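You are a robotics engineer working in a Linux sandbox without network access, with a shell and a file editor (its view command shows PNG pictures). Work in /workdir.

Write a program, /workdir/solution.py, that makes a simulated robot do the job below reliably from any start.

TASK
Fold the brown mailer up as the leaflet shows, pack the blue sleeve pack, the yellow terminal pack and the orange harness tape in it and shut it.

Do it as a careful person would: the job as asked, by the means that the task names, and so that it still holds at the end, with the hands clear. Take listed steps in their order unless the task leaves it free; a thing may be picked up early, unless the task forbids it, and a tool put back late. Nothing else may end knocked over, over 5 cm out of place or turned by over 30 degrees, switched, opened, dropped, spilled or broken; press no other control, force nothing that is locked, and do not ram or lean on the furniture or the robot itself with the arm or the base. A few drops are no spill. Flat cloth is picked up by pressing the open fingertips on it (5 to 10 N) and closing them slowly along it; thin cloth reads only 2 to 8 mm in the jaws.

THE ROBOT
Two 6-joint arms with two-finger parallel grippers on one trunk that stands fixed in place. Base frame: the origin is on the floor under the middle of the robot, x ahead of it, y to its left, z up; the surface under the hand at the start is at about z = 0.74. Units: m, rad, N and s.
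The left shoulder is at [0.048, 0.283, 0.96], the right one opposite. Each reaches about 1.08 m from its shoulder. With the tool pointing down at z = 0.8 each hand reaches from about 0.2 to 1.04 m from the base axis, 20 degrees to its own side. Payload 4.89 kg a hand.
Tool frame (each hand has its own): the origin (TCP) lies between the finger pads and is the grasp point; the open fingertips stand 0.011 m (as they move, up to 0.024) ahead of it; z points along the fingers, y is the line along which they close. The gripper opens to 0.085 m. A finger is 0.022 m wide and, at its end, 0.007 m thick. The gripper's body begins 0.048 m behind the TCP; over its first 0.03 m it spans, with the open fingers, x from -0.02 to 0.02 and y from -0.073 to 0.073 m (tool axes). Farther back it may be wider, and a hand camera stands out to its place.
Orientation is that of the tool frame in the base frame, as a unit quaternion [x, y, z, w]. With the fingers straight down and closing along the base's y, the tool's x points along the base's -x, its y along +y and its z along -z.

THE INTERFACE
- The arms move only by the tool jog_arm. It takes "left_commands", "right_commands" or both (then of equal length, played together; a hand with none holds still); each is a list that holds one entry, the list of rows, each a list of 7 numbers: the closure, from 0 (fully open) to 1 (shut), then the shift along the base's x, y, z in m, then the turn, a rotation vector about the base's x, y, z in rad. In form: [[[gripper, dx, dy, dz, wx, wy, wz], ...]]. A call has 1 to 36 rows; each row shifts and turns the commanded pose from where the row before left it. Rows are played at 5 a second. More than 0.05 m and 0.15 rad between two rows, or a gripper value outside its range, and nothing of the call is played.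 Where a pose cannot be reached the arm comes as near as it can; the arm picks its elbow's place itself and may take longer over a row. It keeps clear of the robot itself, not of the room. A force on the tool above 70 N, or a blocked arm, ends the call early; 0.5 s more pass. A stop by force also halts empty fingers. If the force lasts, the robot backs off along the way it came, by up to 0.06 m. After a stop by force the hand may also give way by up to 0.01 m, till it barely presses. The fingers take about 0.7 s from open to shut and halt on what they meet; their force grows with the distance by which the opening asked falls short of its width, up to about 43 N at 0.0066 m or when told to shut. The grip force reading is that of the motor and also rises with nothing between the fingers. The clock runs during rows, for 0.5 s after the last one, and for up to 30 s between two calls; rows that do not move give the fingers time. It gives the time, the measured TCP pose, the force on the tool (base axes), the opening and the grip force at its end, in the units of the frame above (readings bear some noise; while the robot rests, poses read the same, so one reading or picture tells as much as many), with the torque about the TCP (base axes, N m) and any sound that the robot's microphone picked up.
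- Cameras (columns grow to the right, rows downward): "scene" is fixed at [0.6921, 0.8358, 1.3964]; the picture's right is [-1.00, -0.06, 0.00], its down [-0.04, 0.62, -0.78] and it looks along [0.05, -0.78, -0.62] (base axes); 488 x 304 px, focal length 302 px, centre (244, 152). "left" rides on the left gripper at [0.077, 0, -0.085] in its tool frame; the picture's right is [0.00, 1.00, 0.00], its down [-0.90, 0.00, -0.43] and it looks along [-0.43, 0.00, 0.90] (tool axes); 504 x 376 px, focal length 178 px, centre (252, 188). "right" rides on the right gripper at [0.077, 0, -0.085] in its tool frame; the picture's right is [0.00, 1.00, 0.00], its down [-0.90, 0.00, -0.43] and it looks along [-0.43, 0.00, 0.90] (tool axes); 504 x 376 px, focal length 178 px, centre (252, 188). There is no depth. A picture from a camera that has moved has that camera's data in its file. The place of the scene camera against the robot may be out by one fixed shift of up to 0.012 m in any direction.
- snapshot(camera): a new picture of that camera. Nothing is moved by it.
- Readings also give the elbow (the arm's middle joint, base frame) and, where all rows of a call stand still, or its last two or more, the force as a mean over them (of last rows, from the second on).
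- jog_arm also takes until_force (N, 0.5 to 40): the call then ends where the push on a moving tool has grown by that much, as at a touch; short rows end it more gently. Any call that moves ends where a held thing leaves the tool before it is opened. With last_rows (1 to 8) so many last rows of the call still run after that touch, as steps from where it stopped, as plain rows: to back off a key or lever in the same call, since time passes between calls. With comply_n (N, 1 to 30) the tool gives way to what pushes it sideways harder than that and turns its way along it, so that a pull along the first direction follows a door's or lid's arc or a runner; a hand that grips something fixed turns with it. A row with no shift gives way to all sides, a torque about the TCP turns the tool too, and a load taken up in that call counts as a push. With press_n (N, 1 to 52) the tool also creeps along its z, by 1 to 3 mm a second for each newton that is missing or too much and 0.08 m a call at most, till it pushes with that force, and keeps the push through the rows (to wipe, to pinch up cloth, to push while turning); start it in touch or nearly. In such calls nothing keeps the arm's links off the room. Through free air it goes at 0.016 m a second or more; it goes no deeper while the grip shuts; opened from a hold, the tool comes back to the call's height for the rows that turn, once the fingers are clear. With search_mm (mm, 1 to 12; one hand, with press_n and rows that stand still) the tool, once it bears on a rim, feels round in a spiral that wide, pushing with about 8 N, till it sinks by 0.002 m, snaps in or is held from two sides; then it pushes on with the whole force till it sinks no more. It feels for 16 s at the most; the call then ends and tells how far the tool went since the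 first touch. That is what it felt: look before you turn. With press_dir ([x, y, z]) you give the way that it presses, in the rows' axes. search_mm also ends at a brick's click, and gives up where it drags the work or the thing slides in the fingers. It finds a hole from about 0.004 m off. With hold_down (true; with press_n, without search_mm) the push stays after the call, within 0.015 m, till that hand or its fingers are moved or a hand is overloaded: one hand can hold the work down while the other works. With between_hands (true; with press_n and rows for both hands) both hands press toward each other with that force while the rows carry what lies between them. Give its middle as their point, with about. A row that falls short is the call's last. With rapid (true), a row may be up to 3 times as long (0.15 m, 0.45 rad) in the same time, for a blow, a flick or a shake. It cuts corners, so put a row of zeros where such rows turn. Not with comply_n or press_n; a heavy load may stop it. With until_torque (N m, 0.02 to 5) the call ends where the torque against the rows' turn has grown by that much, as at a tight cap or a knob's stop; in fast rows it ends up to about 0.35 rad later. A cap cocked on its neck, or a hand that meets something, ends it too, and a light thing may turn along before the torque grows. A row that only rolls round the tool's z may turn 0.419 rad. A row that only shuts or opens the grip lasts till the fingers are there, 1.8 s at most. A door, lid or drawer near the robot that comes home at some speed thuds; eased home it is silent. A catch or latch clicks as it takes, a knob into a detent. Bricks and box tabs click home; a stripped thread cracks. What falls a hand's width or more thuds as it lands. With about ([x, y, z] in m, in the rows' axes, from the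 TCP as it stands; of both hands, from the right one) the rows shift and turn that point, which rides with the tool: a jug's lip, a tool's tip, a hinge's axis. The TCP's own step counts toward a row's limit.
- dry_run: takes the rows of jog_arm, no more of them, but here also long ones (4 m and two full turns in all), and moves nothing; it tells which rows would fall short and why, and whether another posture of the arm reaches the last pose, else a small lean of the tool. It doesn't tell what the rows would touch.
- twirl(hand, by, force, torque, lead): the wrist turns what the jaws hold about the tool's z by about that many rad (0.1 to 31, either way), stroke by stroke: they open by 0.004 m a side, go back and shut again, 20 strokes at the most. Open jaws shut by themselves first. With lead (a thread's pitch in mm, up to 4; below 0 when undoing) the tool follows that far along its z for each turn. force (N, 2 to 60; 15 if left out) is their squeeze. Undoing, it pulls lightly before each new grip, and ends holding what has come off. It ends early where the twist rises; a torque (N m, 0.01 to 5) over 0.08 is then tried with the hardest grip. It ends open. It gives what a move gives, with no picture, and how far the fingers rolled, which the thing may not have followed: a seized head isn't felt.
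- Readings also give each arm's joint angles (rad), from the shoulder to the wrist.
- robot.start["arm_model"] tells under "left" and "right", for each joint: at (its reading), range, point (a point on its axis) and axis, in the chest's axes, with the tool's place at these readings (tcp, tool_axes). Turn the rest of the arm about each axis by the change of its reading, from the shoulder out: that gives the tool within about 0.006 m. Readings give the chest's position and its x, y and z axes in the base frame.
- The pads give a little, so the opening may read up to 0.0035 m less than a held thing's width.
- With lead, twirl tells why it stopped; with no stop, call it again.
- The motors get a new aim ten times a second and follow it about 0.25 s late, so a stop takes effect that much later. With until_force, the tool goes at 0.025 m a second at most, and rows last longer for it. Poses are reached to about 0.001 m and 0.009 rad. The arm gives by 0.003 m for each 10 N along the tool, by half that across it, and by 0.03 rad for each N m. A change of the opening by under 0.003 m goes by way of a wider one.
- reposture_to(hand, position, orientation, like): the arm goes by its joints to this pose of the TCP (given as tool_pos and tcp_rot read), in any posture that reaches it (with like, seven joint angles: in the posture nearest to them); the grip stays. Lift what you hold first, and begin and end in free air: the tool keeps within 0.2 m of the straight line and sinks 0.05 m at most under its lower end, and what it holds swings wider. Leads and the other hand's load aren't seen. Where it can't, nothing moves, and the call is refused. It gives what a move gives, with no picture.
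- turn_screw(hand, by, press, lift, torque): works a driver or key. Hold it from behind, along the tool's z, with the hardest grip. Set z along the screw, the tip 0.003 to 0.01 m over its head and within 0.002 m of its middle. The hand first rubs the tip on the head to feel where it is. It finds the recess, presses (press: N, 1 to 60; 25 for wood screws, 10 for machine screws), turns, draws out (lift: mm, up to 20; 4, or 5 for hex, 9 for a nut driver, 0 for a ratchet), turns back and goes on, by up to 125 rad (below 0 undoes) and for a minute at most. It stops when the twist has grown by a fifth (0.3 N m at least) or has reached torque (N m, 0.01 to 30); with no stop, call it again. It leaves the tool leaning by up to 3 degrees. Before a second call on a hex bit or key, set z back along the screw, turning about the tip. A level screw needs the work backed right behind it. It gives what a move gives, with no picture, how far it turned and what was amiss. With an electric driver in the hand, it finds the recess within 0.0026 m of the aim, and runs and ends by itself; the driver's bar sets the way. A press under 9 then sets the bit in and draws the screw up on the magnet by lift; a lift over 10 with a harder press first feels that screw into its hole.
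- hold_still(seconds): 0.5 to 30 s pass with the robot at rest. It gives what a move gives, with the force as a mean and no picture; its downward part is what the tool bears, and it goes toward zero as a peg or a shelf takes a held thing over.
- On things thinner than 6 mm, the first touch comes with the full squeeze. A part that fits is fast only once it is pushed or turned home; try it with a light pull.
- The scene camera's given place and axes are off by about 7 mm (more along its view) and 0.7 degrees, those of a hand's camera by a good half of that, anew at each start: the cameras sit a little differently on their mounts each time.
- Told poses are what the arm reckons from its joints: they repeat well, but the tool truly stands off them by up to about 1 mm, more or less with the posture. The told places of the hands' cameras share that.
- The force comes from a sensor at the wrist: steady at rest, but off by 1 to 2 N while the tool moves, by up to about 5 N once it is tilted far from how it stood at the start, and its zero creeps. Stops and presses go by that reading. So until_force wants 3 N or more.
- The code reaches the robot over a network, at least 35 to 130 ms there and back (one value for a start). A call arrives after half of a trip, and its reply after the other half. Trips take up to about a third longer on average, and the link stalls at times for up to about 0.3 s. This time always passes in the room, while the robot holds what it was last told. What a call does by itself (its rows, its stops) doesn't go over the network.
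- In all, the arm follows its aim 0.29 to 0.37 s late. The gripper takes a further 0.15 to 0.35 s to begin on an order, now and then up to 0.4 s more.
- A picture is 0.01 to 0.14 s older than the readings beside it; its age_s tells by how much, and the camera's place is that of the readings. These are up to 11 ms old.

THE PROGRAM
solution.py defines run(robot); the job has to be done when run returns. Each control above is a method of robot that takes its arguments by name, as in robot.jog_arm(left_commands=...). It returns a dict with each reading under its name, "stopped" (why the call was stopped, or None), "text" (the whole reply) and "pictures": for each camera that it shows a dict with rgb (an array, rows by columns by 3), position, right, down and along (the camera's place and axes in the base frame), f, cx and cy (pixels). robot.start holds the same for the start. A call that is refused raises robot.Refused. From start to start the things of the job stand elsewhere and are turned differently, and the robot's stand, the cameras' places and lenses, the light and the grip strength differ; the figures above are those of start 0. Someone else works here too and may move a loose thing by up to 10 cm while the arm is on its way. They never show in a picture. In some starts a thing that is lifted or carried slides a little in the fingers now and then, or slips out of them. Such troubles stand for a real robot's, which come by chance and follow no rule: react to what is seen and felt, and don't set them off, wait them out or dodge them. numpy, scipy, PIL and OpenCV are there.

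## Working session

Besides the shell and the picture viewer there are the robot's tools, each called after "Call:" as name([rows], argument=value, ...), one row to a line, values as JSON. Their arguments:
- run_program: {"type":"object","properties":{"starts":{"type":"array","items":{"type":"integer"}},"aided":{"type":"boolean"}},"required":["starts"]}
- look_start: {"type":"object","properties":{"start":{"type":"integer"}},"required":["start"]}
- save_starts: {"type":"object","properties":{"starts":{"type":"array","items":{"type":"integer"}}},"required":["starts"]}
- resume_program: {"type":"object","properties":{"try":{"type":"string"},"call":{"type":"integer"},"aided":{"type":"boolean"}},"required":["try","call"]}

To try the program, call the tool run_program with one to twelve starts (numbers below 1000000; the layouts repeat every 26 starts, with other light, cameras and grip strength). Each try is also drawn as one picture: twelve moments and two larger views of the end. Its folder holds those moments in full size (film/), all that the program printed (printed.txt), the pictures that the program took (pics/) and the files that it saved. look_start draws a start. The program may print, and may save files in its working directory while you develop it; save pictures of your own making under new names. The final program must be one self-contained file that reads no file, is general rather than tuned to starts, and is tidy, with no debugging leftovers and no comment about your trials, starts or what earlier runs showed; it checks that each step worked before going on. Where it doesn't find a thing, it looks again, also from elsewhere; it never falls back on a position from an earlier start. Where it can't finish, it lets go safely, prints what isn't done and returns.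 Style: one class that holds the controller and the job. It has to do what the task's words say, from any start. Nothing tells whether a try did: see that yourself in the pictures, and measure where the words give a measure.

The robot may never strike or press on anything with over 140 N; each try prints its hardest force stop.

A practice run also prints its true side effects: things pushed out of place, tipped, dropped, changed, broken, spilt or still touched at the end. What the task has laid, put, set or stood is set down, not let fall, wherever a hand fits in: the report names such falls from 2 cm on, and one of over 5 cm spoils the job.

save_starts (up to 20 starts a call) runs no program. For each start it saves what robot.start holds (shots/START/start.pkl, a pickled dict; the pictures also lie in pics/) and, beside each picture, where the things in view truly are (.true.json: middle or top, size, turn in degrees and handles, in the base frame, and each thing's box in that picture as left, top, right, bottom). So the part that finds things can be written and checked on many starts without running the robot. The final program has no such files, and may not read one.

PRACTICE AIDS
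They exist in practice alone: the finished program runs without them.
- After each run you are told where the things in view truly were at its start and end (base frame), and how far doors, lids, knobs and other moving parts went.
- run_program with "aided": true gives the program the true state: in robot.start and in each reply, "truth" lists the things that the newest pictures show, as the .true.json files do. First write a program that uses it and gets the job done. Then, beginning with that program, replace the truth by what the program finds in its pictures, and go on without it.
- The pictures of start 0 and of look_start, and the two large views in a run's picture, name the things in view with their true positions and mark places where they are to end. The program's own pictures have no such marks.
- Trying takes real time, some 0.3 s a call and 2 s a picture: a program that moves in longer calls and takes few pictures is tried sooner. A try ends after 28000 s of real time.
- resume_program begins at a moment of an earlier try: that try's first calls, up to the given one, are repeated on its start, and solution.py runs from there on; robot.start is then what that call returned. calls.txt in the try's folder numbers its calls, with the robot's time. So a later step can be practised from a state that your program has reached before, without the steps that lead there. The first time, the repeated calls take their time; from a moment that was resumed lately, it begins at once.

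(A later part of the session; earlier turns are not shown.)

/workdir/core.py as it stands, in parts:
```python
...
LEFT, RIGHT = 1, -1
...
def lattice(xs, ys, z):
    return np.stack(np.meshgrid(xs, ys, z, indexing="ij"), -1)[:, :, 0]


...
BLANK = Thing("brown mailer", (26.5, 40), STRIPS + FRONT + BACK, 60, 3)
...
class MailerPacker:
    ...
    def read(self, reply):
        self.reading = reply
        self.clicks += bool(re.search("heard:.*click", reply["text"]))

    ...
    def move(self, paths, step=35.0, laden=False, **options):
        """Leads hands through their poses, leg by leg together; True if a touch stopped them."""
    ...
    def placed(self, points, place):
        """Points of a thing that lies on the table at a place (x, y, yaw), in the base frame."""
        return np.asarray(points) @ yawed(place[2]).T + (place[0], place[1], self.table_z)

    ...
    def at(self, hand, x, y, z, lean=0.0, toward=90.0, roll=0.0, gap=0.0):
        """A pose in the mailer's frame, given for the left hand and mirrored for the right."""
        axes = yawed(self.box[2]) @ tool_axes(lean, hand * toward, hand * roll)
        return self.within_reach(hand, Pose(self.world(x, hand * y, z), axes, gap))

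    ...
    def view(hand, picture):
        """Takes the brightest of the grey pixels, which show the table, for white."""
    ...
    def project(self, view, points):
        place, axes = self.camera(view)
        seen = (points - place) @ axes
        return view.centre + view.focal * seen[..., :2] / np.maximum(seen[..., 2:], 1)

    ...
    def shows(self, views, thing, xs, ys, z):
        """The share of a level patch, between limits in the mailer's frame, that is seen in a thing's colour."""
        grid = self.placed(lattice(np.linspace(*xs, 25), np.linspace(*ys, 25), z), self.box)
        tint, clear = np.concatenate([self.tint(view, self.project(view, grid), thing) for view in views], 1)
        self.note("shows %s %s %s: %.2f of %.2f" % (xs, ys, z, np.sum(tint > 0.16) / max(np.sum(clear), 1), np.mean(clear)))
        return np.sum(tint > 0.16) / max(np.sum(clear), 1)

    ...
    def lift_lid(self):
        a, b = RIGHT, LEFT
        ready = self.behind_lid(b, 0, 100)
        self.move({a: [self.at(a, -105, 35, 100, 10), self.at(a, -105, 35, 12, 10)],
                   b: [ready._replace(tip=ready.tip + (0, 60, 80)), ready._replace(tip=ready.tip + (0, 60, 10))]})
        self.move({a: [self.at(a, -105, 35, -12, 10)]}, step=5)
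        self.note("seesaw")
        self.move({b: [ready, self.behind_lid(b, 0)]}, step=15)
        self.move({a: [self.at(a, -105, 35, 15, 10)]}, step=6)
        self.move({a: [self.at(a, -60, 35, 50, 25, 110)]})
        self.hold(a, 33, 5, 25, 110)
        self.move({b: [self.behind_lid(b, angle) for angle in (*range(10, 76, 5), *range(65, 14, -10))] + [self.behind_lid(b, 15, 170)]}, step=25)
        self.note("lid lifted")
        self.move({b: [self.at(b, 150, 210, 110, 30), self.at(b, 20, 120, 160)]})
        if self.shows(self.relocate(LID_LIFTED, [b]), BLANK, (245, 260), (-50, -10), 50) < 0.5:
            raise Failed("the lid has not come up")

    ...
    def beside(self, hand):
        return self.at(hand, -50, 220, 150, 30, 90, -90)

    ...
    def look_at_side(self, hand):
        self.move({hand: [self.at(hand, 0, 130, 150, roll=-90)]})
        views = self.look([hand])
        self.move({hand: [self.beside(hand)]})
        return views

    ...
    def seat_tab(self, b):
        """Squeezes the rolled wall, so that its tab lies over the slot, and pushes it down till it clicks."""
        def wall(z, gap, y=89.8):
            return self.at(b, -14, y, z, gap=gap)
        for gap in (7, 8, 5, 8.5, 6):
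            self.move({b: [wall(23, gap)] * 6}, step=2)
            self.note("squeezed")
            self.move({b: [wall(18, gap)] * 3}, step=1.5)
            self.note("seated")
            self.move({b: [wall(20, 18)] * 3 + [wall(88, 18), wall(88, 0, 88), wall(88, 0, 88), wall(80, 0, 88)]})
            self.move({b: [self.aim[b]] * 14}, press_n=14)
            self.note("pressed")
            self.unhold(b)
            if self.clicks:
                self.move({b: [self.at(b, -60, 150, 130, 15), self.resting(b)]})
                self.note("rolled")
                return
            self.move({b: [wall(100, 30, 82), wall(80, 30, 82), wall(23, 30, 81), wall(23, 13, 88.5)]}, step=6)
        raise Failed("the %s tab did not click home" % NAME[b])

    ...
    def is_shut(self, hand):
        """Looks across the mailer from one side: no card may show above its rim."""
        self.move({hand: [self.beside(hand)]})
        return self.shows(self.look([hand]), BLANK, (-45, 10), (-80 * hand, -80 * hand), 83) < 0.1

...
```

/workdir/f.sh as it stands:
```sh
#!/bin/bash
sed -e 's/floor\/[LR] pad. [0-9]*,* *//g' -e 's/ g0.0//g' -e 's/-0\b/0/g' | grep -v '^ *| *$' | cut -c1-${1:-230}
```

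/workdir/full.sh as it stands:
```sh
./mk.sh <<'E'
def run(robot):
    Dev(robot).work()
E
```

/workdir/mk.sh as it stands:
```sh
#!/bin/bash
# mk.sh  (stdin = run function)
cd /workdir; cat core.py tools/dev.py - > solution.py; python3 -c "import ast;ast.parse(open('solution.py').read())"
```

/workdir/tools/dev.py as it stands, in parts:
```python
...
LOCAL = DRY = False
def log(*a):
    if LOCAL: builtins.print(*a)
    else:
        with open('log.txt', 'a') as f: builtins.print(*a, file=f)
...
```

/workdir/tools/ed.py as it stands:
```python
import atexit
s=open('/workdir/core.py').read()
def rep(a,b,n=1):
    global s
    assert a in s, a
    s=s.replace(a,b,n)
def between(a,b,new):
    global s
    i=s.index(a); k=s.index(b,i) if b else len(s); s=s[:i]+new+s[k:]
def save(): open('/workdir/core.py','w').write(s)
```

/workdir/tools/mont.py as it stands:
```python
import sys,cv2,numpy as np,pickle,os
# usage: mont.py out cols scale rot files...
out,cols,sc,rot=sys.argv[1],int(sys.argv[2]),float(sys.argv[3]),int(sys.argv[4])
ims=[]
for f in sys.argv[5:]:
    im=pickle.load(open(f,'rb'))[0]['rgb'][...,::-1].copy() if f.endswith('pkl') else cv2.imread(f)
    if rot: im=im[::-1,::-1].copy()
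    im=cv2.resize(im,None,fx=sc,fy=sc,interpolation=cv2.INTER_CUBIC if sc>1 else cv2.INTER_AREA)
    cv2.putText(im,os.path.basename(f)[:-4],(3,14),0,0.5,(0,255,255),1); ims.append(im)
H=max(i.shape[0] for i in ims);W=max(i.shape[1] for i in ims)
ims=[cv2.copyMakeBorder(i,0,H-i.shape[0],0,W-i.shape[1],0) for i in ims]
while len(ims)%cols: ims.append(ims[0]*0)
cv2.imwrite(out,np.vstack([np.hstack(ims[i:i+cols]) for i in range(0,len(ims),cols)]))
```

Call:
run_program(starts=[47,35,30,46,53,54], aided=true)

```text
start 47: the program ran to its end; ended at 78 s after 42 calls; force stops 0; side effects: none; picture: runs/033_start47/film.png
truly, at the start (base frame, m): brown mailer middle [0.717, -0.024, 0.741], turned -84.0 degrees; blue sleeve pack middle [0.796, 0.4, 0.748], turned 132.0 degrees; brown mailer inside top [0.721, -0.023, 0.743], turned -84.0 degrees; yellow terminal pack middle [0.835, -0.436, 0.748], turned -148.0 degrees; orange harness tape middle [0.88, -0.278, 0.748], turned 21.0 degrees; brown mailer right inner wall middle [0.74, -0.228, 0.741], turned to -0.0 degrees (shut 90.0, open 0.0); brown mailer right wall top middle [0.736, -0.191, 0.741], turned to -0.0 degrees (shut 90.0, open 0.0); brown mailer left inner wall middle [0.694, 0.181, 0.741], turned to -0.0 degrees (shut 90.0, open 0.0); brown mailer left wall top middle [0.699, 0.143, 0.741], turned to -0.0 degrees (shut 90.0, open 0.0); brown mailer left front ear middle [0.62, 0.079, 0.741], turned to -0.0 degrees (shut 90.0, open 0.0); brown mailer right outer wall middle [0.732, -0.152, 0.741], turned to -0.0 degrees (shut 90.0, open 0.0); brown mailer left outer wall middle [0.703, 0.104, 0.741], turned to -0.0 degrees (shut 90.0, open 0.0); brown mailer right front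 ear middle [0.645, -0.145, 0.741], turned to -0.0 degrees (shut 90.0, open 0.0); brown mailer right back ear middle [0.815, -0.126, 0.741], turned to 0.0 degrees (shut 90.0, open 0.0); brown mailer left back ear middle [0.79, 0.098, 0.741], turned to 0.0 degrees (shut 90.0, open 0.0); brown mailer front wall middle [0.631, -0.034, 0.741], turned to -0.0 degrees (shut 90.0, open 0.0)
truly, at the end (base frame, m): brown mailer middle [0.65, -0.022, 0.764], turned -92.0 degrees; blue sleeve pack middle [0.796, 0.4, 0.748], turned 132.0 degrees; brown mailer inside top [0.654, -0.022, 0.763], turned -92.0 degrees; yellow terminal pack middle [0.835, -0.436, 0.748], turned -148.0 degrees; orange harness tape middle [0.88, -0.278, 0.748], turned 21.0 degrees; brown mailer right outer wall middle [0.646, -0.151, 0.764], turned to 0.0 degrees (shut 90.0, open 0.0); brown mailer front wall middle [0.571, -0.019, 0.8], turned to -0.9 degrees (shut 90.0, open 0.0); brown mailer right front ear middle [0.569, -0.132, 0.8], turned to 0.0 degrees (shut 90.0, open 0.0); brown mailer back wall middle [0.732, -0.025, 0.742], turned to 24.8 degrees (shut 90.0, open 0.0); brown mailer right back ear middle [0.727, -0.137, 0.742], turned to -0.0 degrees (shut 90.0, open 0.0); brown mailer right wall top middle [0.644, -0.19, 0.764], turned to 0.0 degrees (shut 90.0, open 0.0); brown mailer right inner wall middle [0.643, -0.228, 0.764], turned to -0.0 degrees (shut 90.0, open 0.0); brown mailer left front ear middle [0.576, 0.093, 0.8], turned to 0.0 degrees (shut 90.0, open 0.0); brown mailer lid middle [0.817, -0.028, 0.742], turned to 0.4 degrees (shut 90.0, open 0.0); brown mailer right lid wing middle [0.813, -0.136, 0.742], turned to 0.0 degrees (shut 90.0, open 0.0); brown mailer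 left outer wall middle [0.654, 0.107, 0.764], turned to 0.0 degrees (shut 90.0, open 0.0)
truly, parts that move: brown mailer right inner wall turns from 90 (shut) to 0 (open) degrees: -0 at the start, -0 to -0 on the way, -0 at the end; brown mailer right wall top turns from 90 (shut) to 0 (open) degrees: -0 at the start, -0 to -0 on the way, 0 at the end; brown mailer left inner wall turns from 90 (shut) to 0 (open) degrees: -0 at the start, -0 to -0 on the way, 0 at the end; brown mailer left wall top turns from 90 (shut) to 0 (open) degrees: -0 at the start, -0 to -0 on the way, 0 at the end; brown mailer left front ear turns from 90 (shut) to 0 (open) degrees: -0 at the start, -0 to -0 on the way, 0 at the end; brown mailer right outer wall turns from 90 (shut) to 0 (open) degrees: -0 at the start, -0 to -0 on the way, 0 at the end; brown mailer left outer wall turns from 90 (shut) to 0 (open) degrees: -0 at the start, -0 to 0.2 on the way, 0 at the end; brown mailer right front ear turns from 90 (shut) to 0 (open) degrees: -0 at the start, -0 to -0 on the way, 0 at the end
Stopped: the lid has not come up. Not done: lift the lid off the table; raise the front wall; raise the back wall; fold the ears in and roll the sides over them; pack the yellow terminal pack; pack the orange harness tape; pack the blue sleeve pack; shut the mailer.

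start 35: the program ran to its end; ended at 190 s after 96 calls; force stops 0; side effects: none; picture: runs/033_start35/film.png
truly, at the start (base frame, m): brown mailer middle [0.772, -0.196, 0.741], turned 127.0 degrees; blue sleeve pack middle [0.915, 0.026, 0.748], turned 148.0 degrees; brown mailer inside top [0.768, -0.198, 0.743], turned 127.0 degrees; yellow terminal pack middle [0.709, -0.593, 0.748], turned -173.0 degrees; orange harness tape middle [1.004, -0.521, 0.748], turned 103.0 degrees; brown mailer right inner wall middle [0.647, -0.032, 0.741], turned to -0.0 degrees (shut 90.0, open 0.0); brown mailer right wall top middle [0.67, -0.062, 0.741], turned to -0.0 degrees (shut 90.0, open 0.0); brown mailer tuck flap middle [0.569, -0.349, 0.741], turned to -0.0 degrees (shut 90.0, open 0.0); brown mailer right outer wall middle [0.694, -0.093, 0.741], turned to -0.0 degrees (shut 90.0, open 0.0); brown mailer right front ear middle [0.772, -0.054, 0.741], turned to -0.0 degrees (shut 90.0, open 0.0); brown mailer right back ear middle [0.635, -0.158, 0.741], turned to 0.0 degrees (shut 90.0, open 0.0); brown mailer lid middle [0.634, -0.3, 0.741], turned to -0.0 degrees (shut 90.0, open 0.0); brown mailer left lid wing middle [0.7, -0.386, 0.741], turned to 0.0 degrees (shut 90.0, open 0.0); brown mailer right lid wing middle [0.57, -0.213, 0.741], turned to -0.0 degrees (shut 90.0, open 0.0)
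truly, at the end (base frame, m): brown mailer middle [0.649, -0.023, 0.764], turned -92.0 degrees; blue sleeve pack middle [0.929, 0.31, 0.748], turned 180.0 degrees; brown mailer inside top [0.653, -0.023, 0.764], turned -92.0 degrees; yellow terminal pack middle [0.709, -0.593, 0.748], turned -173.0 degrees; orange harness tape middle [1.004, -0.521, 0.748], turned 103.0 degrees; brown mailer right outer wall middle [0.644, -0.152, 0.764], turned to 0.0 degrees (shut 90.0, open 0.0); brown mailer front wall middle [0.57, -0.02, 0.8], turned to -1.0 degrees (shut 90.0, open 0.0); brown mailer right front ear middle [0.567, -0.132, 0.8], turned to 0.0 degrees (shut 90.0, open 0.0); brown mailer back wall middle [0.731, -0.026, 0.742], turned to 24.9 degrees (shut 90.0, open 0.0); brown mailer right back ear middle [0.725, -0.138, 0.742], turned to 0.0 degrees (shut 90.0, open 0.0); brown mailer right wall top middle [0.642, -0.19, 0.764], turned to 0.0 degrees (shut 90.0, open 0.0); brown mailer right inner wall middle [0.641, -0.228, 0.764], turned to 0.0 degrees (shut 90.0, open 0.0); brown mailer lid middle [0.816, -0.029, 0.742], turned to 0.4 degrees (shut 90.0, open 0.0); brown mailer right lid wing middle [0.811, -0.137, 0.742], turned to -0.0 degrees (shut 90.0, open 0.0); brown mailer left front ear middle [0.575, 0.093, 0.8], turned to -0.0 degrees (shut 90.0, open 0.0); brown mailer left outer wall middle [0.653, 0.106, 0.764], turned to 0.0 degrees (shut 90.0, open 0.0)
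truly, parts that move: brown mailer right inner wall turns from 90 (shut) to 0 (open) degrees: -0 at the start, -0 to -0 on the way, 0 at the end; brown mailer right wall top turns from 90 (shut) to 0 (open) degrees: -0 at the start, -0 to -0 on the way, 0 at the end; brown mailer tuck flap turns from 90 (shut) to 0 (open) degrees: -0 at the start, -0 to -0 on the way, 0 at the end; brown mailer right outer wall turns from 90 (shut) to 0 (open) degrees: -0 at the start, -0 to -0 on the way, 0 at the end; brown mailer right front ear turns from 90 (shut) to 0 (open) degrees: -0 at the start, -0 to -0 on the way, 0 at the end; brown mailer right back ear turns from 90 (shut) to 0 (open) degrees: 0 at the start, 0 to 0 on the way, 0 at the end; brown mailer lid turns from 90 (shut) to 0 (open) degrees: -0 at the start, -0 to 5.4 on the way, 0.4 at the end; brown mailer left lid wing turns from 90 (shut) to 0 (open) degrees: 0 at the start, 0 to 0 on the way, -0 at the end
Stopped: the lid has not come up. Not done: lift the lid off the table; raise the front wall; raise the back wall; fold the ears in and roll the sides over them; pack the yellow terminal pack; pack the orange harness tape; pack the blue sleeve pack; shut the mailer.

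start 30: the program ran to its end; ended at 716 s after 309 calls; force stops 0; side effects: none; picture: runs/033_start30/film.png
truly, at the start (base frame, m): brown mailer middle [0.788, -0.049, 0.741], turned -53.0 degrees; blue sleeve pack middle [0.876, 0.299, 0.748], turned -41.0 degrees; brown mailer inside top [0.791, -0.046, 0.743], turned -53.0 degrees; yellow terminal pack middle [0.927, -0.375, 0.748], turned -172.0 degrees; orange harness tape middle [0.777, -0.291, 0.748], turned 98.0 degrees; brown mailer left inner wall middle [0.665, 0.116, 0.741], turned to -0.0 degrees (shut 90.0, open 0.0); brown mailer left wall top middle [0.688, 0.086, 0.741], turned to -0.0 degrees (shut 90.0, open 0.0); brown mailer left outer wall middle [0.711, 0.055, 0.741], turned to -0.0 degrees (shut 90.0, open 0.0); brown mailer left front ear middle [0.652, -0.009, 0.741], turned to -0.0 degrees (shut 90.0, open 0.0); brown mailer right front ear middle [0.786, -0.19, 0.741], turned to -0.0 degrees (shut 90.0, open 0.0); brown mailer front wall middle [0.718, -0.101, 0.741], turned to 0.0 degrees (shut 90.0, open 0.0); brown mailer left back ear middle [0.789, 0.093, 0.741], turned to 0.0 degrees (shut 90.0, open 0.0)
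truly, at the end (base frame, m): brown mailer left wall top middle [0.685, 0.092, 0.812], turned to 91.6 degrees (shut 90.0, open 0.0); brown mailer right wall top middle [0.686, -0.089, 0.813], turned to 89.6 degrees (shut 90.0, open 0.0); brown mailer left outer wall middle [0.685, 0.095, 0.777], turned to 89.6 degrees (shut 90.0, open 0.0); brown mailer right outer wall middle [0.686, -0.092, 0.777], turned to 89.6 degrees (shut 90.0, open 0.0); brown mailer right lid wing middle [0.688, -0.081, 0.784], turned to 89.4 degrees (shut 90.0, open 0.0); brown mailer lid middle [0.686, 0.001, 0.81], turned to 91.5 degrees (shut 90.0, open 0.0); brown mailer front wall middle [0.634, 0.001, 0.777], turned to 89.3 degrees (shut 90.0, open 0.0); brown mailer back wall middle [0.736, 0.002, 0.777], turned to 91.0 degrees (shut 90.0, open 0.0)
truly, parts that move: brown mailer left inner wall turns from 90 (shut) to 0 (open) degrees: -0 at the start, -0 to 110.4 on the way, 87.8 at the end; brown mailer left wall top turns from 90 (shut) to 0 (open) degrees: -0 at the start, -0 to 97.6 on the way, 91.6 at the end; brown mailer left outer wall turns from 90 (shut) to 0 (open) degrees: -0 at the start, -0 to 90.4 on the way, 89.6 at the end; brown mailer left front ear turns from 90 (shut) to 0 (open) degrees: -0 at the start, -18.8 to 172 on the way, 89.5 at the end; brown mailer right front ear turns from 90 (shut) to 0 (open) degrees: -0 at the start, -18.8 to 172 on the way, 89.5 at the end; brown mailer front wall turns from 90 (shut) to 0 (open) degrees: 0 at the start, -1.1 to 143.6 on the way, 89.3 at the end; brown mailer left back ear turns from 90 (shut) to 0 (open) degrees: 0 at the start, -22.2 to 163.1 on the way, 89.5 at the end; brown mailer right outer wall turns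 from 90 (shut) to 0 (open) degrees: -0 at the start, -0.2 to 90.4 on the way, 89.6 at the end
The mailer is folded, packed and shut.

start 46: the program ran to its end; ended at 165 s after 86 calls; force stops 0; side effects: none; picture: runs/033_start46/film.png
truly, at the start (base frame, m): brown mailer middle [0.817, -0.171, 0.741], turned 124.0 degrees; blue sleeve pack middle [0.832, 0.104, 0.748], turned 170.0 degrees; brown mailer inside top [0.814, -0.173, 0.743], turned 124.0 degrees; yellow terminal pack middle [0.791, -0.446, 0.748], turned 172.0 degrees; orange harness tape middle [0.743, -0.576, 0.748], turned 60.0 degrees; brown mailer tuck flap middle [0.605, -0.311, 0.741], turned to -0.0 degrees (shut 90.0, open 0.0); brown mailer left lid wing middle [0.734, -0.356, 0.741], turned to 0.0 degrees (shut 90.0, open 0.0); brown mailer right inner wall middle [0.703, 0.001, 0.741], turned to 0.0 degrees (shut 90.0, open 0.0); brown mailer lid middle [0.673, -0.266, 0.741], turned to -0.0 degrees (shut 90.0, open 0.0); brown mailer right wall top middle [0.724, -0.031, 0.741], turned to 0.0 degrees (shut 90.0, open 0.0); brown mailer right back ear middle [0.683, -0.124, 0.741], turned to 0.0 degrees (shut 90.0, open 0.0); brown mailer right outer wall middle [0.746, -0.063, 0.741], turned to -0.0 degrees (shut 90.0, open 0.0); brown mailer right lid wing middle [0.614, -0.176, 0.741], turned to -0.0 degrees (shut 90.0, open 0.0); brown mailer left back ear middle [0.808, -0.312, 0.741], turned to 0.0 degrees (shut 90.0, open 0.0); brown mailer back wall middle [0.744, -0.219, 0.741], turned to -0.0 degrees (shut 90.0, open 0.0); brown mailer right front ear middle [0.826, -0.03, 0.741], turned to -0.0 degrees (shut 90.0, open 0.0)
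truly, at the end (base frame, m): brown mailer middle [0.698, -0.023, 0.763], turned -92.0 degrees; blue sleeve pack middle [0.918, 0.331, 0.748], turned 180.0 degrees; brown mailer inside top [0.702, -0.023, 0.763], turned -92.0 degrees; yellow terminal pack middle [0.791, -0.446, 0.748], turned 172.0 degrees; orange harness tape middle [0.743, -0.576, 0.748], turned 60.0 degrees; brown mailer right outer wall middle [0.693, -0.151, 0.763], turned to -0.0 degrees (shut 90.0, open 0.0); brown mailer front wall middle [0.619, -0.02, 0.799], turned to -0.9 degrees (shut 90.0, open 0.0); brown mailer right front ear middle [0.616, -0.132, 0.799], turned to 0.0 degrees (shut 90.0, open 0.0); brown mailer back wall middle [0.78, -0.026, 0.742], turned to 24.3 degrees (shut 90.0, open 0.0); brown mailer right back ear middle [0.774, -0.138, 0.742], turned to -0.0 degrees (shut 90.0, open 0.0); brown mailer right wall top middle [0.692, -0.19, 0.763], turned to 0.0 degrees (shut 90.0, open 0.0); brown mailer right inner wall middle [0.69, -0.228, 0.763], turned to -0.0 degrees (shut 90.0, open 0.0); brown mailer right lid wing middle [0.861, -0.137, 0.742], turned to 0.1 degrees (shut 90.0, open 0.0); brown mailer lid middle [0.866, -0.029, 0.742], turned to 0.3 degrees (shut 90.0, open 0.0); brown mailer left front ear middle [0.625, 0.093, 0.799], turned to 0.0 degrees (shut 90.0, open 0.0); brown mailer left outer wall middle [0.703, 0.106, 0.763], turned to 0.0 degrees (shut 90.0, open 0.0)
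truly, parts that move: brown mailer tuck flap turns from 90 (shut) to 0 (open) degrees: -0 at the start, -0 to -0 on the way, 0 at the end; brown mailer left lid wing turns from 90 (shut) to 0 (open) degrees: 0 at the start, 0 to 0 on the way, 0 at the end; brown mailer right inner wall turns from 90 (shut) to 0 (open) degrees: 0 at the start, 0 to 0 on the way, -0 at the end; brown mailer lid turns from 90 (shut) to 0 (open) degrees: -0 at the start, -0 to 5.5 on the way, 0.3 at the end; brown mailer right wall top turns from 90 (shut) to 0 (open) degrees: 0 at the start, 0 to 0 on the way, 0 at the end; brown mailer right back ear turns from 90 (shut) to 0 (open) degrees: 0 at the start, 0 to 0 on the way, -0 at the end; brown mailer right outer wall turns from 90 (shut) to 0 (open) degrees: -0 at the start, -0 to -0 on the way, -0 at the end; brown mailer right lid wing turns from 90 (shut) to 0 (open) degrees: -0 at the start, -0 to 0.1 on the way, 0.1 at the end
Stopped: the lid has not come up. Not done: lift the lid off the table; raise the front wall; raise the back wall; fold the ears in and roll the sides over them; pack the yellow terminal pack; pack the orange harness tape; pack the blue sleeve pack; shut the mailer.

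start 53: the program ran to its end; ended at 694 s after 280 calls; force stops 0; side effects: none; picture: runs/033_start53/film.png
truly, at the start (base frame, m): brown mailer middle [0.764, -0.126, 0.741], turned -106.0 degrees; blue sleeve pack middle [1.012, 0.083, 0.748], turned 118.0 degrees; brown mailer inside top [0.768, -0.127, 0.743], turned -106.0 degrees; yellow terminal pack middle [1.005, -0.354, 0.748], turned 11.0 degrees; orange harness tape middle [0.713, -0.513, 0.748], turned -16.0 degrees; brown mailer left inner wall middle [0.822, 0.072, 0.741], turned to -0.0 degrees (shut 90.0, open 0.0); brown mailer left front ear middle [0.714, 0.007, 0.741], turned to -0.0 degrees (shut 90.0, open 0.0); brown mailer left wall top middle [0.811, 0.035, 0.741], turned to -0.0 degrees (shut 90.0, open 0.0); brown mailer left outer wall middle [0.8, -0.002, 0.741], turned to -0.0 degrees (shut 90.0, open 0.0); brown mailer right inner wall middle [0.706, -0.323, 0.741], turned to -0.0 degrees (shut 90.0, open 0.0); brown mailer right wall top middle [0.717, -0.287, 0.741], turned to -0.0 degrees (shut 90.0, open 0.0); brown mailer right front ear middle [0.65, -0.21, 0.741], turned to -0.0 degrees (shut 90.0, open 0.0); brown mailer left back ear middle [0.878, -0.042, 0.741], turned to 0.0 degrees (shut 90.0, open 0.0); brown mailer front wall middle [0.681, -0.101, 0.741], turned to 0.0 degrees (shut 90.0, open 0.0); brown mailer right outer wall middle [0.728, -0.249, 0.741], turned to -0.0 degrees (shut 90.0, open 0.0); brown mailer right back ear middle [0.814, -0.258, 0.741], turned to 0.0 degrees (shut 90.0, open 0.0)
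truly, at the end (base frame, m): brown mailer left wall top middle [0.681, 0.091, 0.812], turned to 90.9 degrees (shut 90.0, open 0.0); brown mailer right wall top middle [0.683, -0.089, 0.812], turned to 90.9 degrees (shut 90.0, open 0.0); brown mailer left outer wall middle [0.68, 0.095, 0.777], turned to 89.6 degrees (shut 90.0, open 0.0); brown mailer right outer wall middle [0.683, -0.092, 0.777], turned to 89.6 degrees (shut 90.0, open 0.0); brown mailer right lid wing middle [0.685, -0.081, 0.784], turned to 89.2 degrees (shut 90.0, open 0.0); brown mailer lid middle [0.682, 0.001, 0.81], turned to 91.5 degrees (shut 90.0, open 0.0); brown mailer front wall middle [0.63, 0.001, 0.777], turned to 89.3 degrees (shut 90.0, open 0.0); brown mailer back wall middle [0.733, 0.002, 0.777], turned to 91.1 degrees (shut 90.0, open 0.0)
truly, parts that move: brown mailer left inner wall turns from 90 (shut) to 0 (open) degrees: -0 at the start, -0 to 109.3 on the way, 88.5 at the end; brown mailer left front ear turns from 90 (shut) to 0 (open) degrees: -0 at the start, -20.2 to 172 on the way, 89.5 at the end; brown mailer left wall top turns from 90 (shut) to 0 (open) degrees: -0 at the start, -0 to 95.3 on the way, 90.9 at the end; brown mailer left outer wall turns from 90 (shut) to 0 (open) degrees: -0 at the start, -0 to 90.4 on the way, 89.6 at the end; brown mailer right inner wall turns from 90 (shut) to 0 (open) degrees: -0 at the start, -0 to 110.1 on the way, 88.5 at the end; brown mailer right wall top turns from 90 (shut) to 0 (open) degrees: -0 at the start, -0 to 92.8 on the way, 90.9 at the end; brown mailer right front ear turns from 90 (shut) to 0 (open) degrees: -0 at the start, -20.2 to 170.4 on the way, 89.5 at the end; brown mailer left back ear turns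 from 90 (shut) to 0 (open) degrees: 0 at the start, -19.5 to 162.3 on the way, 89.5 at the end
The mailer is folded, packed and shut.

start 54: the program ran to its end; ended at 113 s after 60 calls; force stops 0; side effects: none; picture: runs/033_start54/film.png
truly, at the start (base frame, m): brown mailer middle [0.731, -0.041, 0.741], turned -104.0 degrees; blue sleeve pack middle [0.862, 0.288, 0.748], turned -65.0 degrees; brown mailer inside top [0.735, -0.042, 0.743], turned -104.0 degrees; yellow terminal pack middle [0.623, -0.354, 0.748], turned -109.0 degrees; orange harness tape middle [0.677, -0.493, 0.748], turned 104.0 degrees; brown mailer left front ear middle [0.676, 0.089, 0.741], turned to -0.0 degrees (shut 90.0, open 0.0); brown mailer front wall middle [0.647, -0.02, 0.741], turned to 0.0 degrees (shut 90.0, open 0.0); brown mailer left outer wall middle [0.763, 0.084, 0.741], turned to -0.0 degrees (shut 90.0, open 0.0); brown mailer left wall top middle [0.773, 0.121, 0.741], turned to -0.0 degrees (shut 90.0, open 0.0); brown mailer right front ear middle [0.621, -0.129, 0.741], turned to -0.0 degrees (shut 90.0, open 0.0); brown mailer right inner wall middle [0.681, -0.241, 0.741], turned to -0.0 degrees (shut 90.0, open 0.0); brown mailer left inner wall middle [0.782, 0.158, 0.741], turned to -0.0 degrees (shut 90.0, open 0.0); brown mailer right wall top middle [0.69, -0.204, 0.741], turned to -0.0 degrees (shut 90.0, open 0.0); brown mailer right outer wall middle [0.7, -0.166, 0.741], turned to -0.0 degrees (shut 90.0, open 0.0); brown mailer left back ear middle [0.842, 0.047, 0.741], turned to 0.0 degrees (shut 90.0, open 0.0); brown mailer back wall middle [0.816, -0.063, 0.741], turned to -0.0 degrees (shut 90.0, open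 0.0)
truly, at the end (base frame, m): brown mailer middle [0.598, -0.022, 0.764], turned -92.0 degrees; blue sleeve pack middle [0.862, 0.288, 0.748], turned -65.0 degrees; brown mailer inside top [0.602, -0.022, 0.764], turned -92.0 degrees; yellow terminal pack middle [0.79, -0.349, 0.748], turned 180.0 degrees; orange harness tape middle [0.677, -0.493, 0.748], turned 104.0 degrees; brown mailer right outer wall middle [0.594, -0.151, 0.764], turned to 0.0 degrees (shut 90.0, open 0.0); brown mailer front wall middle [0.519, -0.02, 0.801], turned to -0.9 degrees (shut 90.0, open 0.0); brown mailer right front ear middle [0.517, -0.132, 0.8], turned to 0.0 degrees (shut 90.0, open 0.0); brown mailer back wall middle [0.68, -0.025, 0.742], turned to 25.1 degrees (shut 90.0, open 0.0); brown mailer right back ear middle [0.675, -0.137, 0.742], turned to -0.0 degrees (shut 90.0, open 0.0); brown mailer right wall top middle [0.593, -0.19, 0.764], turned to -0.0 degrees (shut 90.0, open 0.0); brown mailer right inner wall middle [0.591, -0.228, 0.764], turned to -0.0 degrees (shut 90.0, open 0.0); brown mailer left front ear middle [0.524, 0.093, 0.8], turned to 0.0 degrees (shut 90.0, open 0.0); brown mailer right lid wing middle [0.761, -0.136, 0.742], turned to 0.0 degrees (shut 90.0, open 0.0); brown mailer lid middle [0.765, -0.027, 0.742], turned to 0.4 degrees (shut 90.0, open 0.0); brown mailer left outer wall middle [0.602, 0.107, 0.764], turned to 0.0 degrees (shut 90.0, open 0.0)
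truly, parts that move: brown mailer left front ear turns from 90 (shut) to 0 (open) degrees: -0 at the start, -0 to -0 on the way, 0 at the end; brown mailer front wall turns from 90 (shut) to 0 (open) degrees: 0 at the start, -1 to 0 on the way, -0.9 at the end; brown mailer left outer wall turns from 90 (shut) to 0 (open) degrees: -0 at the start, -0 to 0.1 on the way, 0 at the end; brown mailer left wall top turns from 90 (shut) to 0 (open) degrees: -0 at the start, -0 to -0 on the way, 0 at the end; brown mailer right front ear turns from 90 (shut) to 0 (open) degrees: -0 at the start, -0 to -0 on the way, 0 at the end; brown mailer right inner wall turns from 90 (shut) to 0 (open) degrees: -0 at the start, -0 to -0 on the way, -0 at the end; brown mailer left inner wall turns from 90 (shut) to 0 (open) degrees: -0 at the start, -0 to -0 on the way, 0 at the end; brown mailer right wall top turns from 90 (shut) to 0 (open) degrees: -0 at the start, -0 to -0 on the way, -0 at the end
Stopped: the lid has not come up. Not done: lift the lid off the table; raise the front wall; raise the back wall; fold the ears in and roll the sides over them; pack the yellow terminal pack; pack the orange harness tape; pack the blue sleeve pack; shut the mailer.
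```

```bash
cd /workdir && for s in 47 35 30 46 53 54; do echo $s; grep -E "shows" runs/033_start$s/log.txt | cut -d: -f1,2 | tr '\n' ';'; echo; done; for s in 30 53; do cat runs/033_start$s/log.txt | ./f.sh 400| grep -E "squeezed|seated|\] pressed|click|!!" | sed -E 's/ [lr](be|fe|ow)=[0-9]+//g' | cut -c1-170; done
python3 tools/mont.py v/a.png 3 0.8 1 runs/033_start47/p037_left.pkl $(ls runs/033_start54/p*left.pkl | tail -1) $(grep "shows (245" runs/033_start30/log.txt | sed -E 's/^\[([0-9]+)\].*/runs\/033_start30\/p0\1_left.pkl/')
```

```text
47
[37] shows (245, 260) (-50, -10) 50: 0.00 of 0.00;
35
[91] shows (245, 260) (-50, -10) 50: 0.00 of 0.00;
30
[67] shows (245, 260) (-50, -10) 50: 1.00 of 0.01;[108] shows (-53, -53) (-105, -125) 50: 0.00 of 1.00;[108] shows (53, 53) (-105, -125) 50: 0.04 of 1.00;[120] shows (-53, -53) (105, 125) 50: 0.00 of 1.00;[120] shows (53, 53) (105, 125) 50: 0.16 of 1.00;[263] shows (53, 57) (-112, -128) 128: 0.00 of 1.00;[276] shows (53, 57) (112, 128) 128: 0.00 of 1.00;[308] shows (-45, 10) (-80, -80) 83: 0.00 of 0.56;
46
[81] shows (245, 260) (-50, -10) 50: 0.00 of 0.00;
53
[54] shows (245, 260) (-50, -10) 50: 1.00 of 0.02;[95] shows (-53, -53) (-105, -125) 50: 0.00 of 1.00;[95] shows (53, 53) (-105, -125) 50: 0.08 of 1.00;[107] shows (-53, -53) (105, 125) 50: 0.00 of 1.00;[107] shows (53, 53) (105, 125) 50: 0.12 of 1.00;[239] shows (53, 57) (-112, -128) 128: 0.00 of 1.00;[252] shows (53, 57) (112, 128) 128: 0.00 of 1.00;[279] shows (-45, 10) (-80, -80) 83: 0.00 of 0.56;
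54
[55] shows (245, 260) (-50, -10) 50: 0.00 of 0.00;
[135] squeezed: L(-14,91,22 g9.6 F1,3,-1) R(-52,-49,46 g3.0 F-1,-2,0) bw=85 fw=90 liw=110 lwt=70 | d 0.1,0.6,0.3 t1
[136] seated: L(-14,91,22 g9.6 F0,3,8) R(-52,-49,46 g3.0 F-1,-2,0) bw=85 fw=90 liw=110 lwt=70 | d 0.1,0.6,0.3 t1
   >> 138 heard: click
[138] pressed: L(-13,88,72 F-2,-1,13) R(-51,-48,46 g3.0 F1,2,0) fw=90 liw=85 lwt=95 | d 0.4,0.1,0.6 t1
[157] squeezed: L(-51,47,46 g3.3 F-1,-1,1) R(-14,-89,23 g9.6 F1,1,0) fw=89 liw=85 lwt=94 riw=110 rwt=70 | d 0.7,0.1,0.7 
[158] seated: L(-51,47,45 g3.3 F0,0,0) R(-14,-89,21 g9.2 F-2,0,7) fw=90 liw=85 lwt=94 riw=109 rwt=71 | d 0.9,0.7,0.3 
   >> 160 heard: click
[160] pressed: L(-51,47,45 g3.0 F0,2,-2) R(-14,-87,73 F-3,-1,13) fw=90 liw=85 lwt=94 riw=88 rwt=91 | d 0.7,1.3,0.0 
[120] squeezed: L(-14,89,24 g9.2 F0,0,0) R(-51,-48,45 g2.9 F-1,1,0) bw=85 fw=90 liw=109 lwt=71 | d 0.3,-1.4,0.3 
[121] seated: L(-14,89,24 g9.2 F-2,1,11) R(-51,-47,45 g2.9 F0,0,0) bw=85 fw=90 liw=109 lwt=71 | d 0.3,-1.4,0.3 
   >> 123 heard: click
[123] pressed: L(-13,86,73 F0,0,13) R(-51,-48,45 g2.9 F0,0,0) fw=90 liw=86 lwt=94 | d 0.3,-1.4,0.3 
[142] squeezed: L(-51,48,45 g2.9 F1,3,1) R(-14,-89,23 g9.2 F0,-2,0) fw=90 liw=87 lwt=92 riw=110 rwt=70 | d 0.5,0.3,0.3 
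[143] seated: L(-51,48,45 g2.9 F1,3,1) R(-14,-89,22 g9.7 F-2,-2,8) fw=90 liw=87 lwt=92 riw=106 rwt=74 | d 0.3,0.3,0.3 
   >> 145 heard: click
[145] pressed: L(-52,48,45 g2.9 F2,0,0) R(-14,-87,73 F-2,1,14) fw=90 liw=87 lwt=92 riw=87 rwt=92 | d 0.0,0.0,0.0 
```

View /workdir/v/a.png

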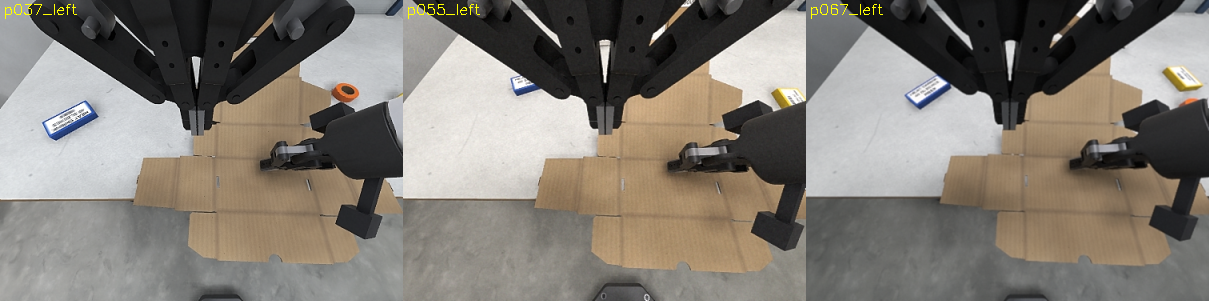

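```bash
cd /workdir && python3 - <<'E'
exec(open('tools/ed.py').read())
rep("(245, 260), (-50, -10), 50)","(205, 225), (-175, -160), 0)")
rep("press_n=14","press_n=13")
rep('''        self.move({hand: [self.beside(hand)]})
        return self.shows(self.look''','''        self.move({hand: [self.at(hand, 70, 220, 150, 30, 90, -90)]})
        return self.shows(self.look''')
save()
E
cat > tools/off.py <<'E'
import pickle,glob,re,sys
exec(open('/workdir/core.py').read()+open('/workdir/tools/dev.py').read()); LOCAL=True
def offline(run,n):
    j=MailerPacker.__new__(MailerPacker); f=max(f for f in glob.glob(f'/workdir/runs/{run}/s*.state') if int(f[-9:-6])<=n); j.__dict__.update(pickle.load(open(f,'rb'))); return j
def pic(run,n):
    f=glob.glob(f'/workdir/runs/{run}/p{n:03d}_*.pkl')[0]; return MailerPacker.view(LEFT if 'left' in f else RIGHT,pickle.load(open(f,'rb'))[0])
E
python3 - <<'E'
exec(open('tools/off.py').read())
for s,n in ((47,37),(35,91),(30,67),(46,81),(53,54),(54,55)):
    j=offline(f'033_start{s}',n); j.note=print; j.shows([pic(f'033_start{s}',n)],BLANK,(205,225),(-175,-160),0)
E
python3 tools/mont.py v/a.png 3 0.8 1 runs/033_start30/p{120,276,308}_left.pkl; ./full.sh
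```

```text
shows (205, 225) (-175, -160) 0: 1.00 of 1.00
shows (205, 225) (-175, -160) 0: 1.00 of 1.00
shows (205, 225) (-175, -160) 0: 1.00 of 1.00
shows (205, 225) (-175, -160) 0: 1.00 of 1.00
shows (205, 225) (-175, -160) 0: 1.00 of 1.00
shows (205, 225) (-175, -160) 0: 1.00 of 1.00Traceback (most recent call last):
  File "/workdir/tools/mont.py", line 6, in <module>
    im=pickle.load(open(f,'rb'))[0]['rgb'][...,::-1].copy() if f.endswith('pkl') else cv2.imread(f)
                   ~~~~^^^^^^^^
FileNotFoundError: [Errno 2] No such file or directory: 'runs/033_start30/p120_left.pkl'
```

View /workdir/v/a.png

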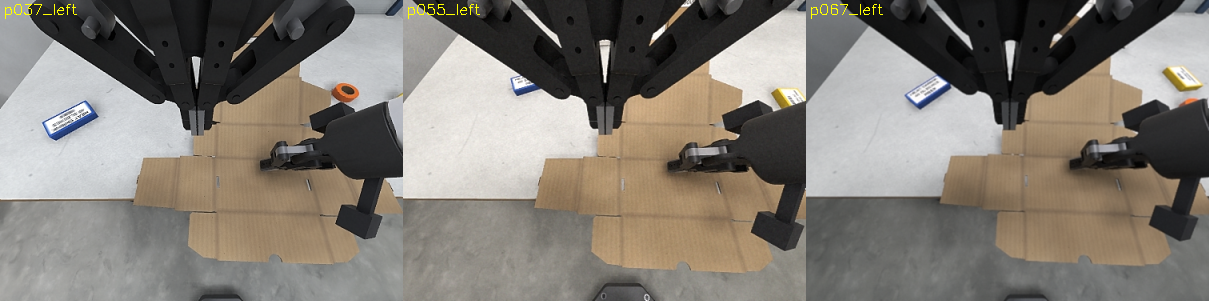

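```bash
cd /workdir && python3 - <<'E'
exec(open('tools/off.py').read())
ims=[]
for n,P in ((119,[((-53,-53),(105,125),50),((53,53),(105,125),50)]),(275,[((53,57),(112,128),128)]),(308,[((-45,10),(-80,-80),83)])):
    j=offline('033_start30',n); v=pic('033_start30',n); im=np.uint8(np.clip(v.rgb[...,::-1]*210,0,255)).copy()
    for xs,ys,z in P:
        for p in j.project(v,j.placed(lattice(np.linspace(*xs,9),np.linspace(*ys,9),z),j.box)).reshape(-1,2): cv2.circle(im,tuple(int(round(a)) for a in p),1,(0,0,255))
    ims.append(im[::-1,::-1][40:300,70:440])
cv2.imwrite('v/a.png',np.hstack(ims))
E
```

```text
(no output)
```

View /workdir/v/a.png

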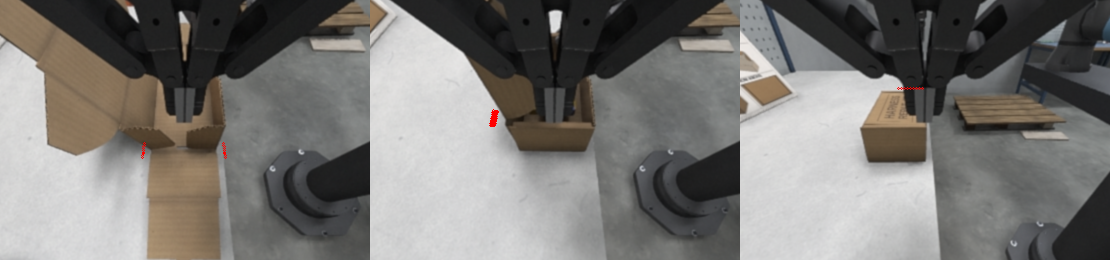

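```bash
cd /workdir && python3 - <<'E'
exec(open('tools/ed.py').read())
rep("self.at(hand, 70, 220, 150, 30, 90, -90)","self.at(hand, -130, 220, 150, 30, 90, -90)")
rep("(-80 * hand, -80 * hand), 83)","(-80 * hand, -80 * hand), 84)")
save()
E
./full.sh
cat > sum.sh <<'E'
#!/bin/bash
# sum.sh RUNNUMBER: one line per start
for r in runs/$1_start*; do echo "$r: $(grep -E 'failed|\] shut:' $r/log.txt | tail -1 | cut -c1-90) | presses $(grep -c '\] pressed' $r/log.txt) grips $(grep -c '\] gripped' $r/log.txt) hovers $(grep -c '\] hover' $r/log.txt) slides $(grep -c '\] slid' $r/log.txt) surveys $(grep -c '\] surveyed' $r/log.txt) off $(grep -c '!!' $r/log.txt)"; done
E
chmod +x sum.sh
```

```text
(no output)
```

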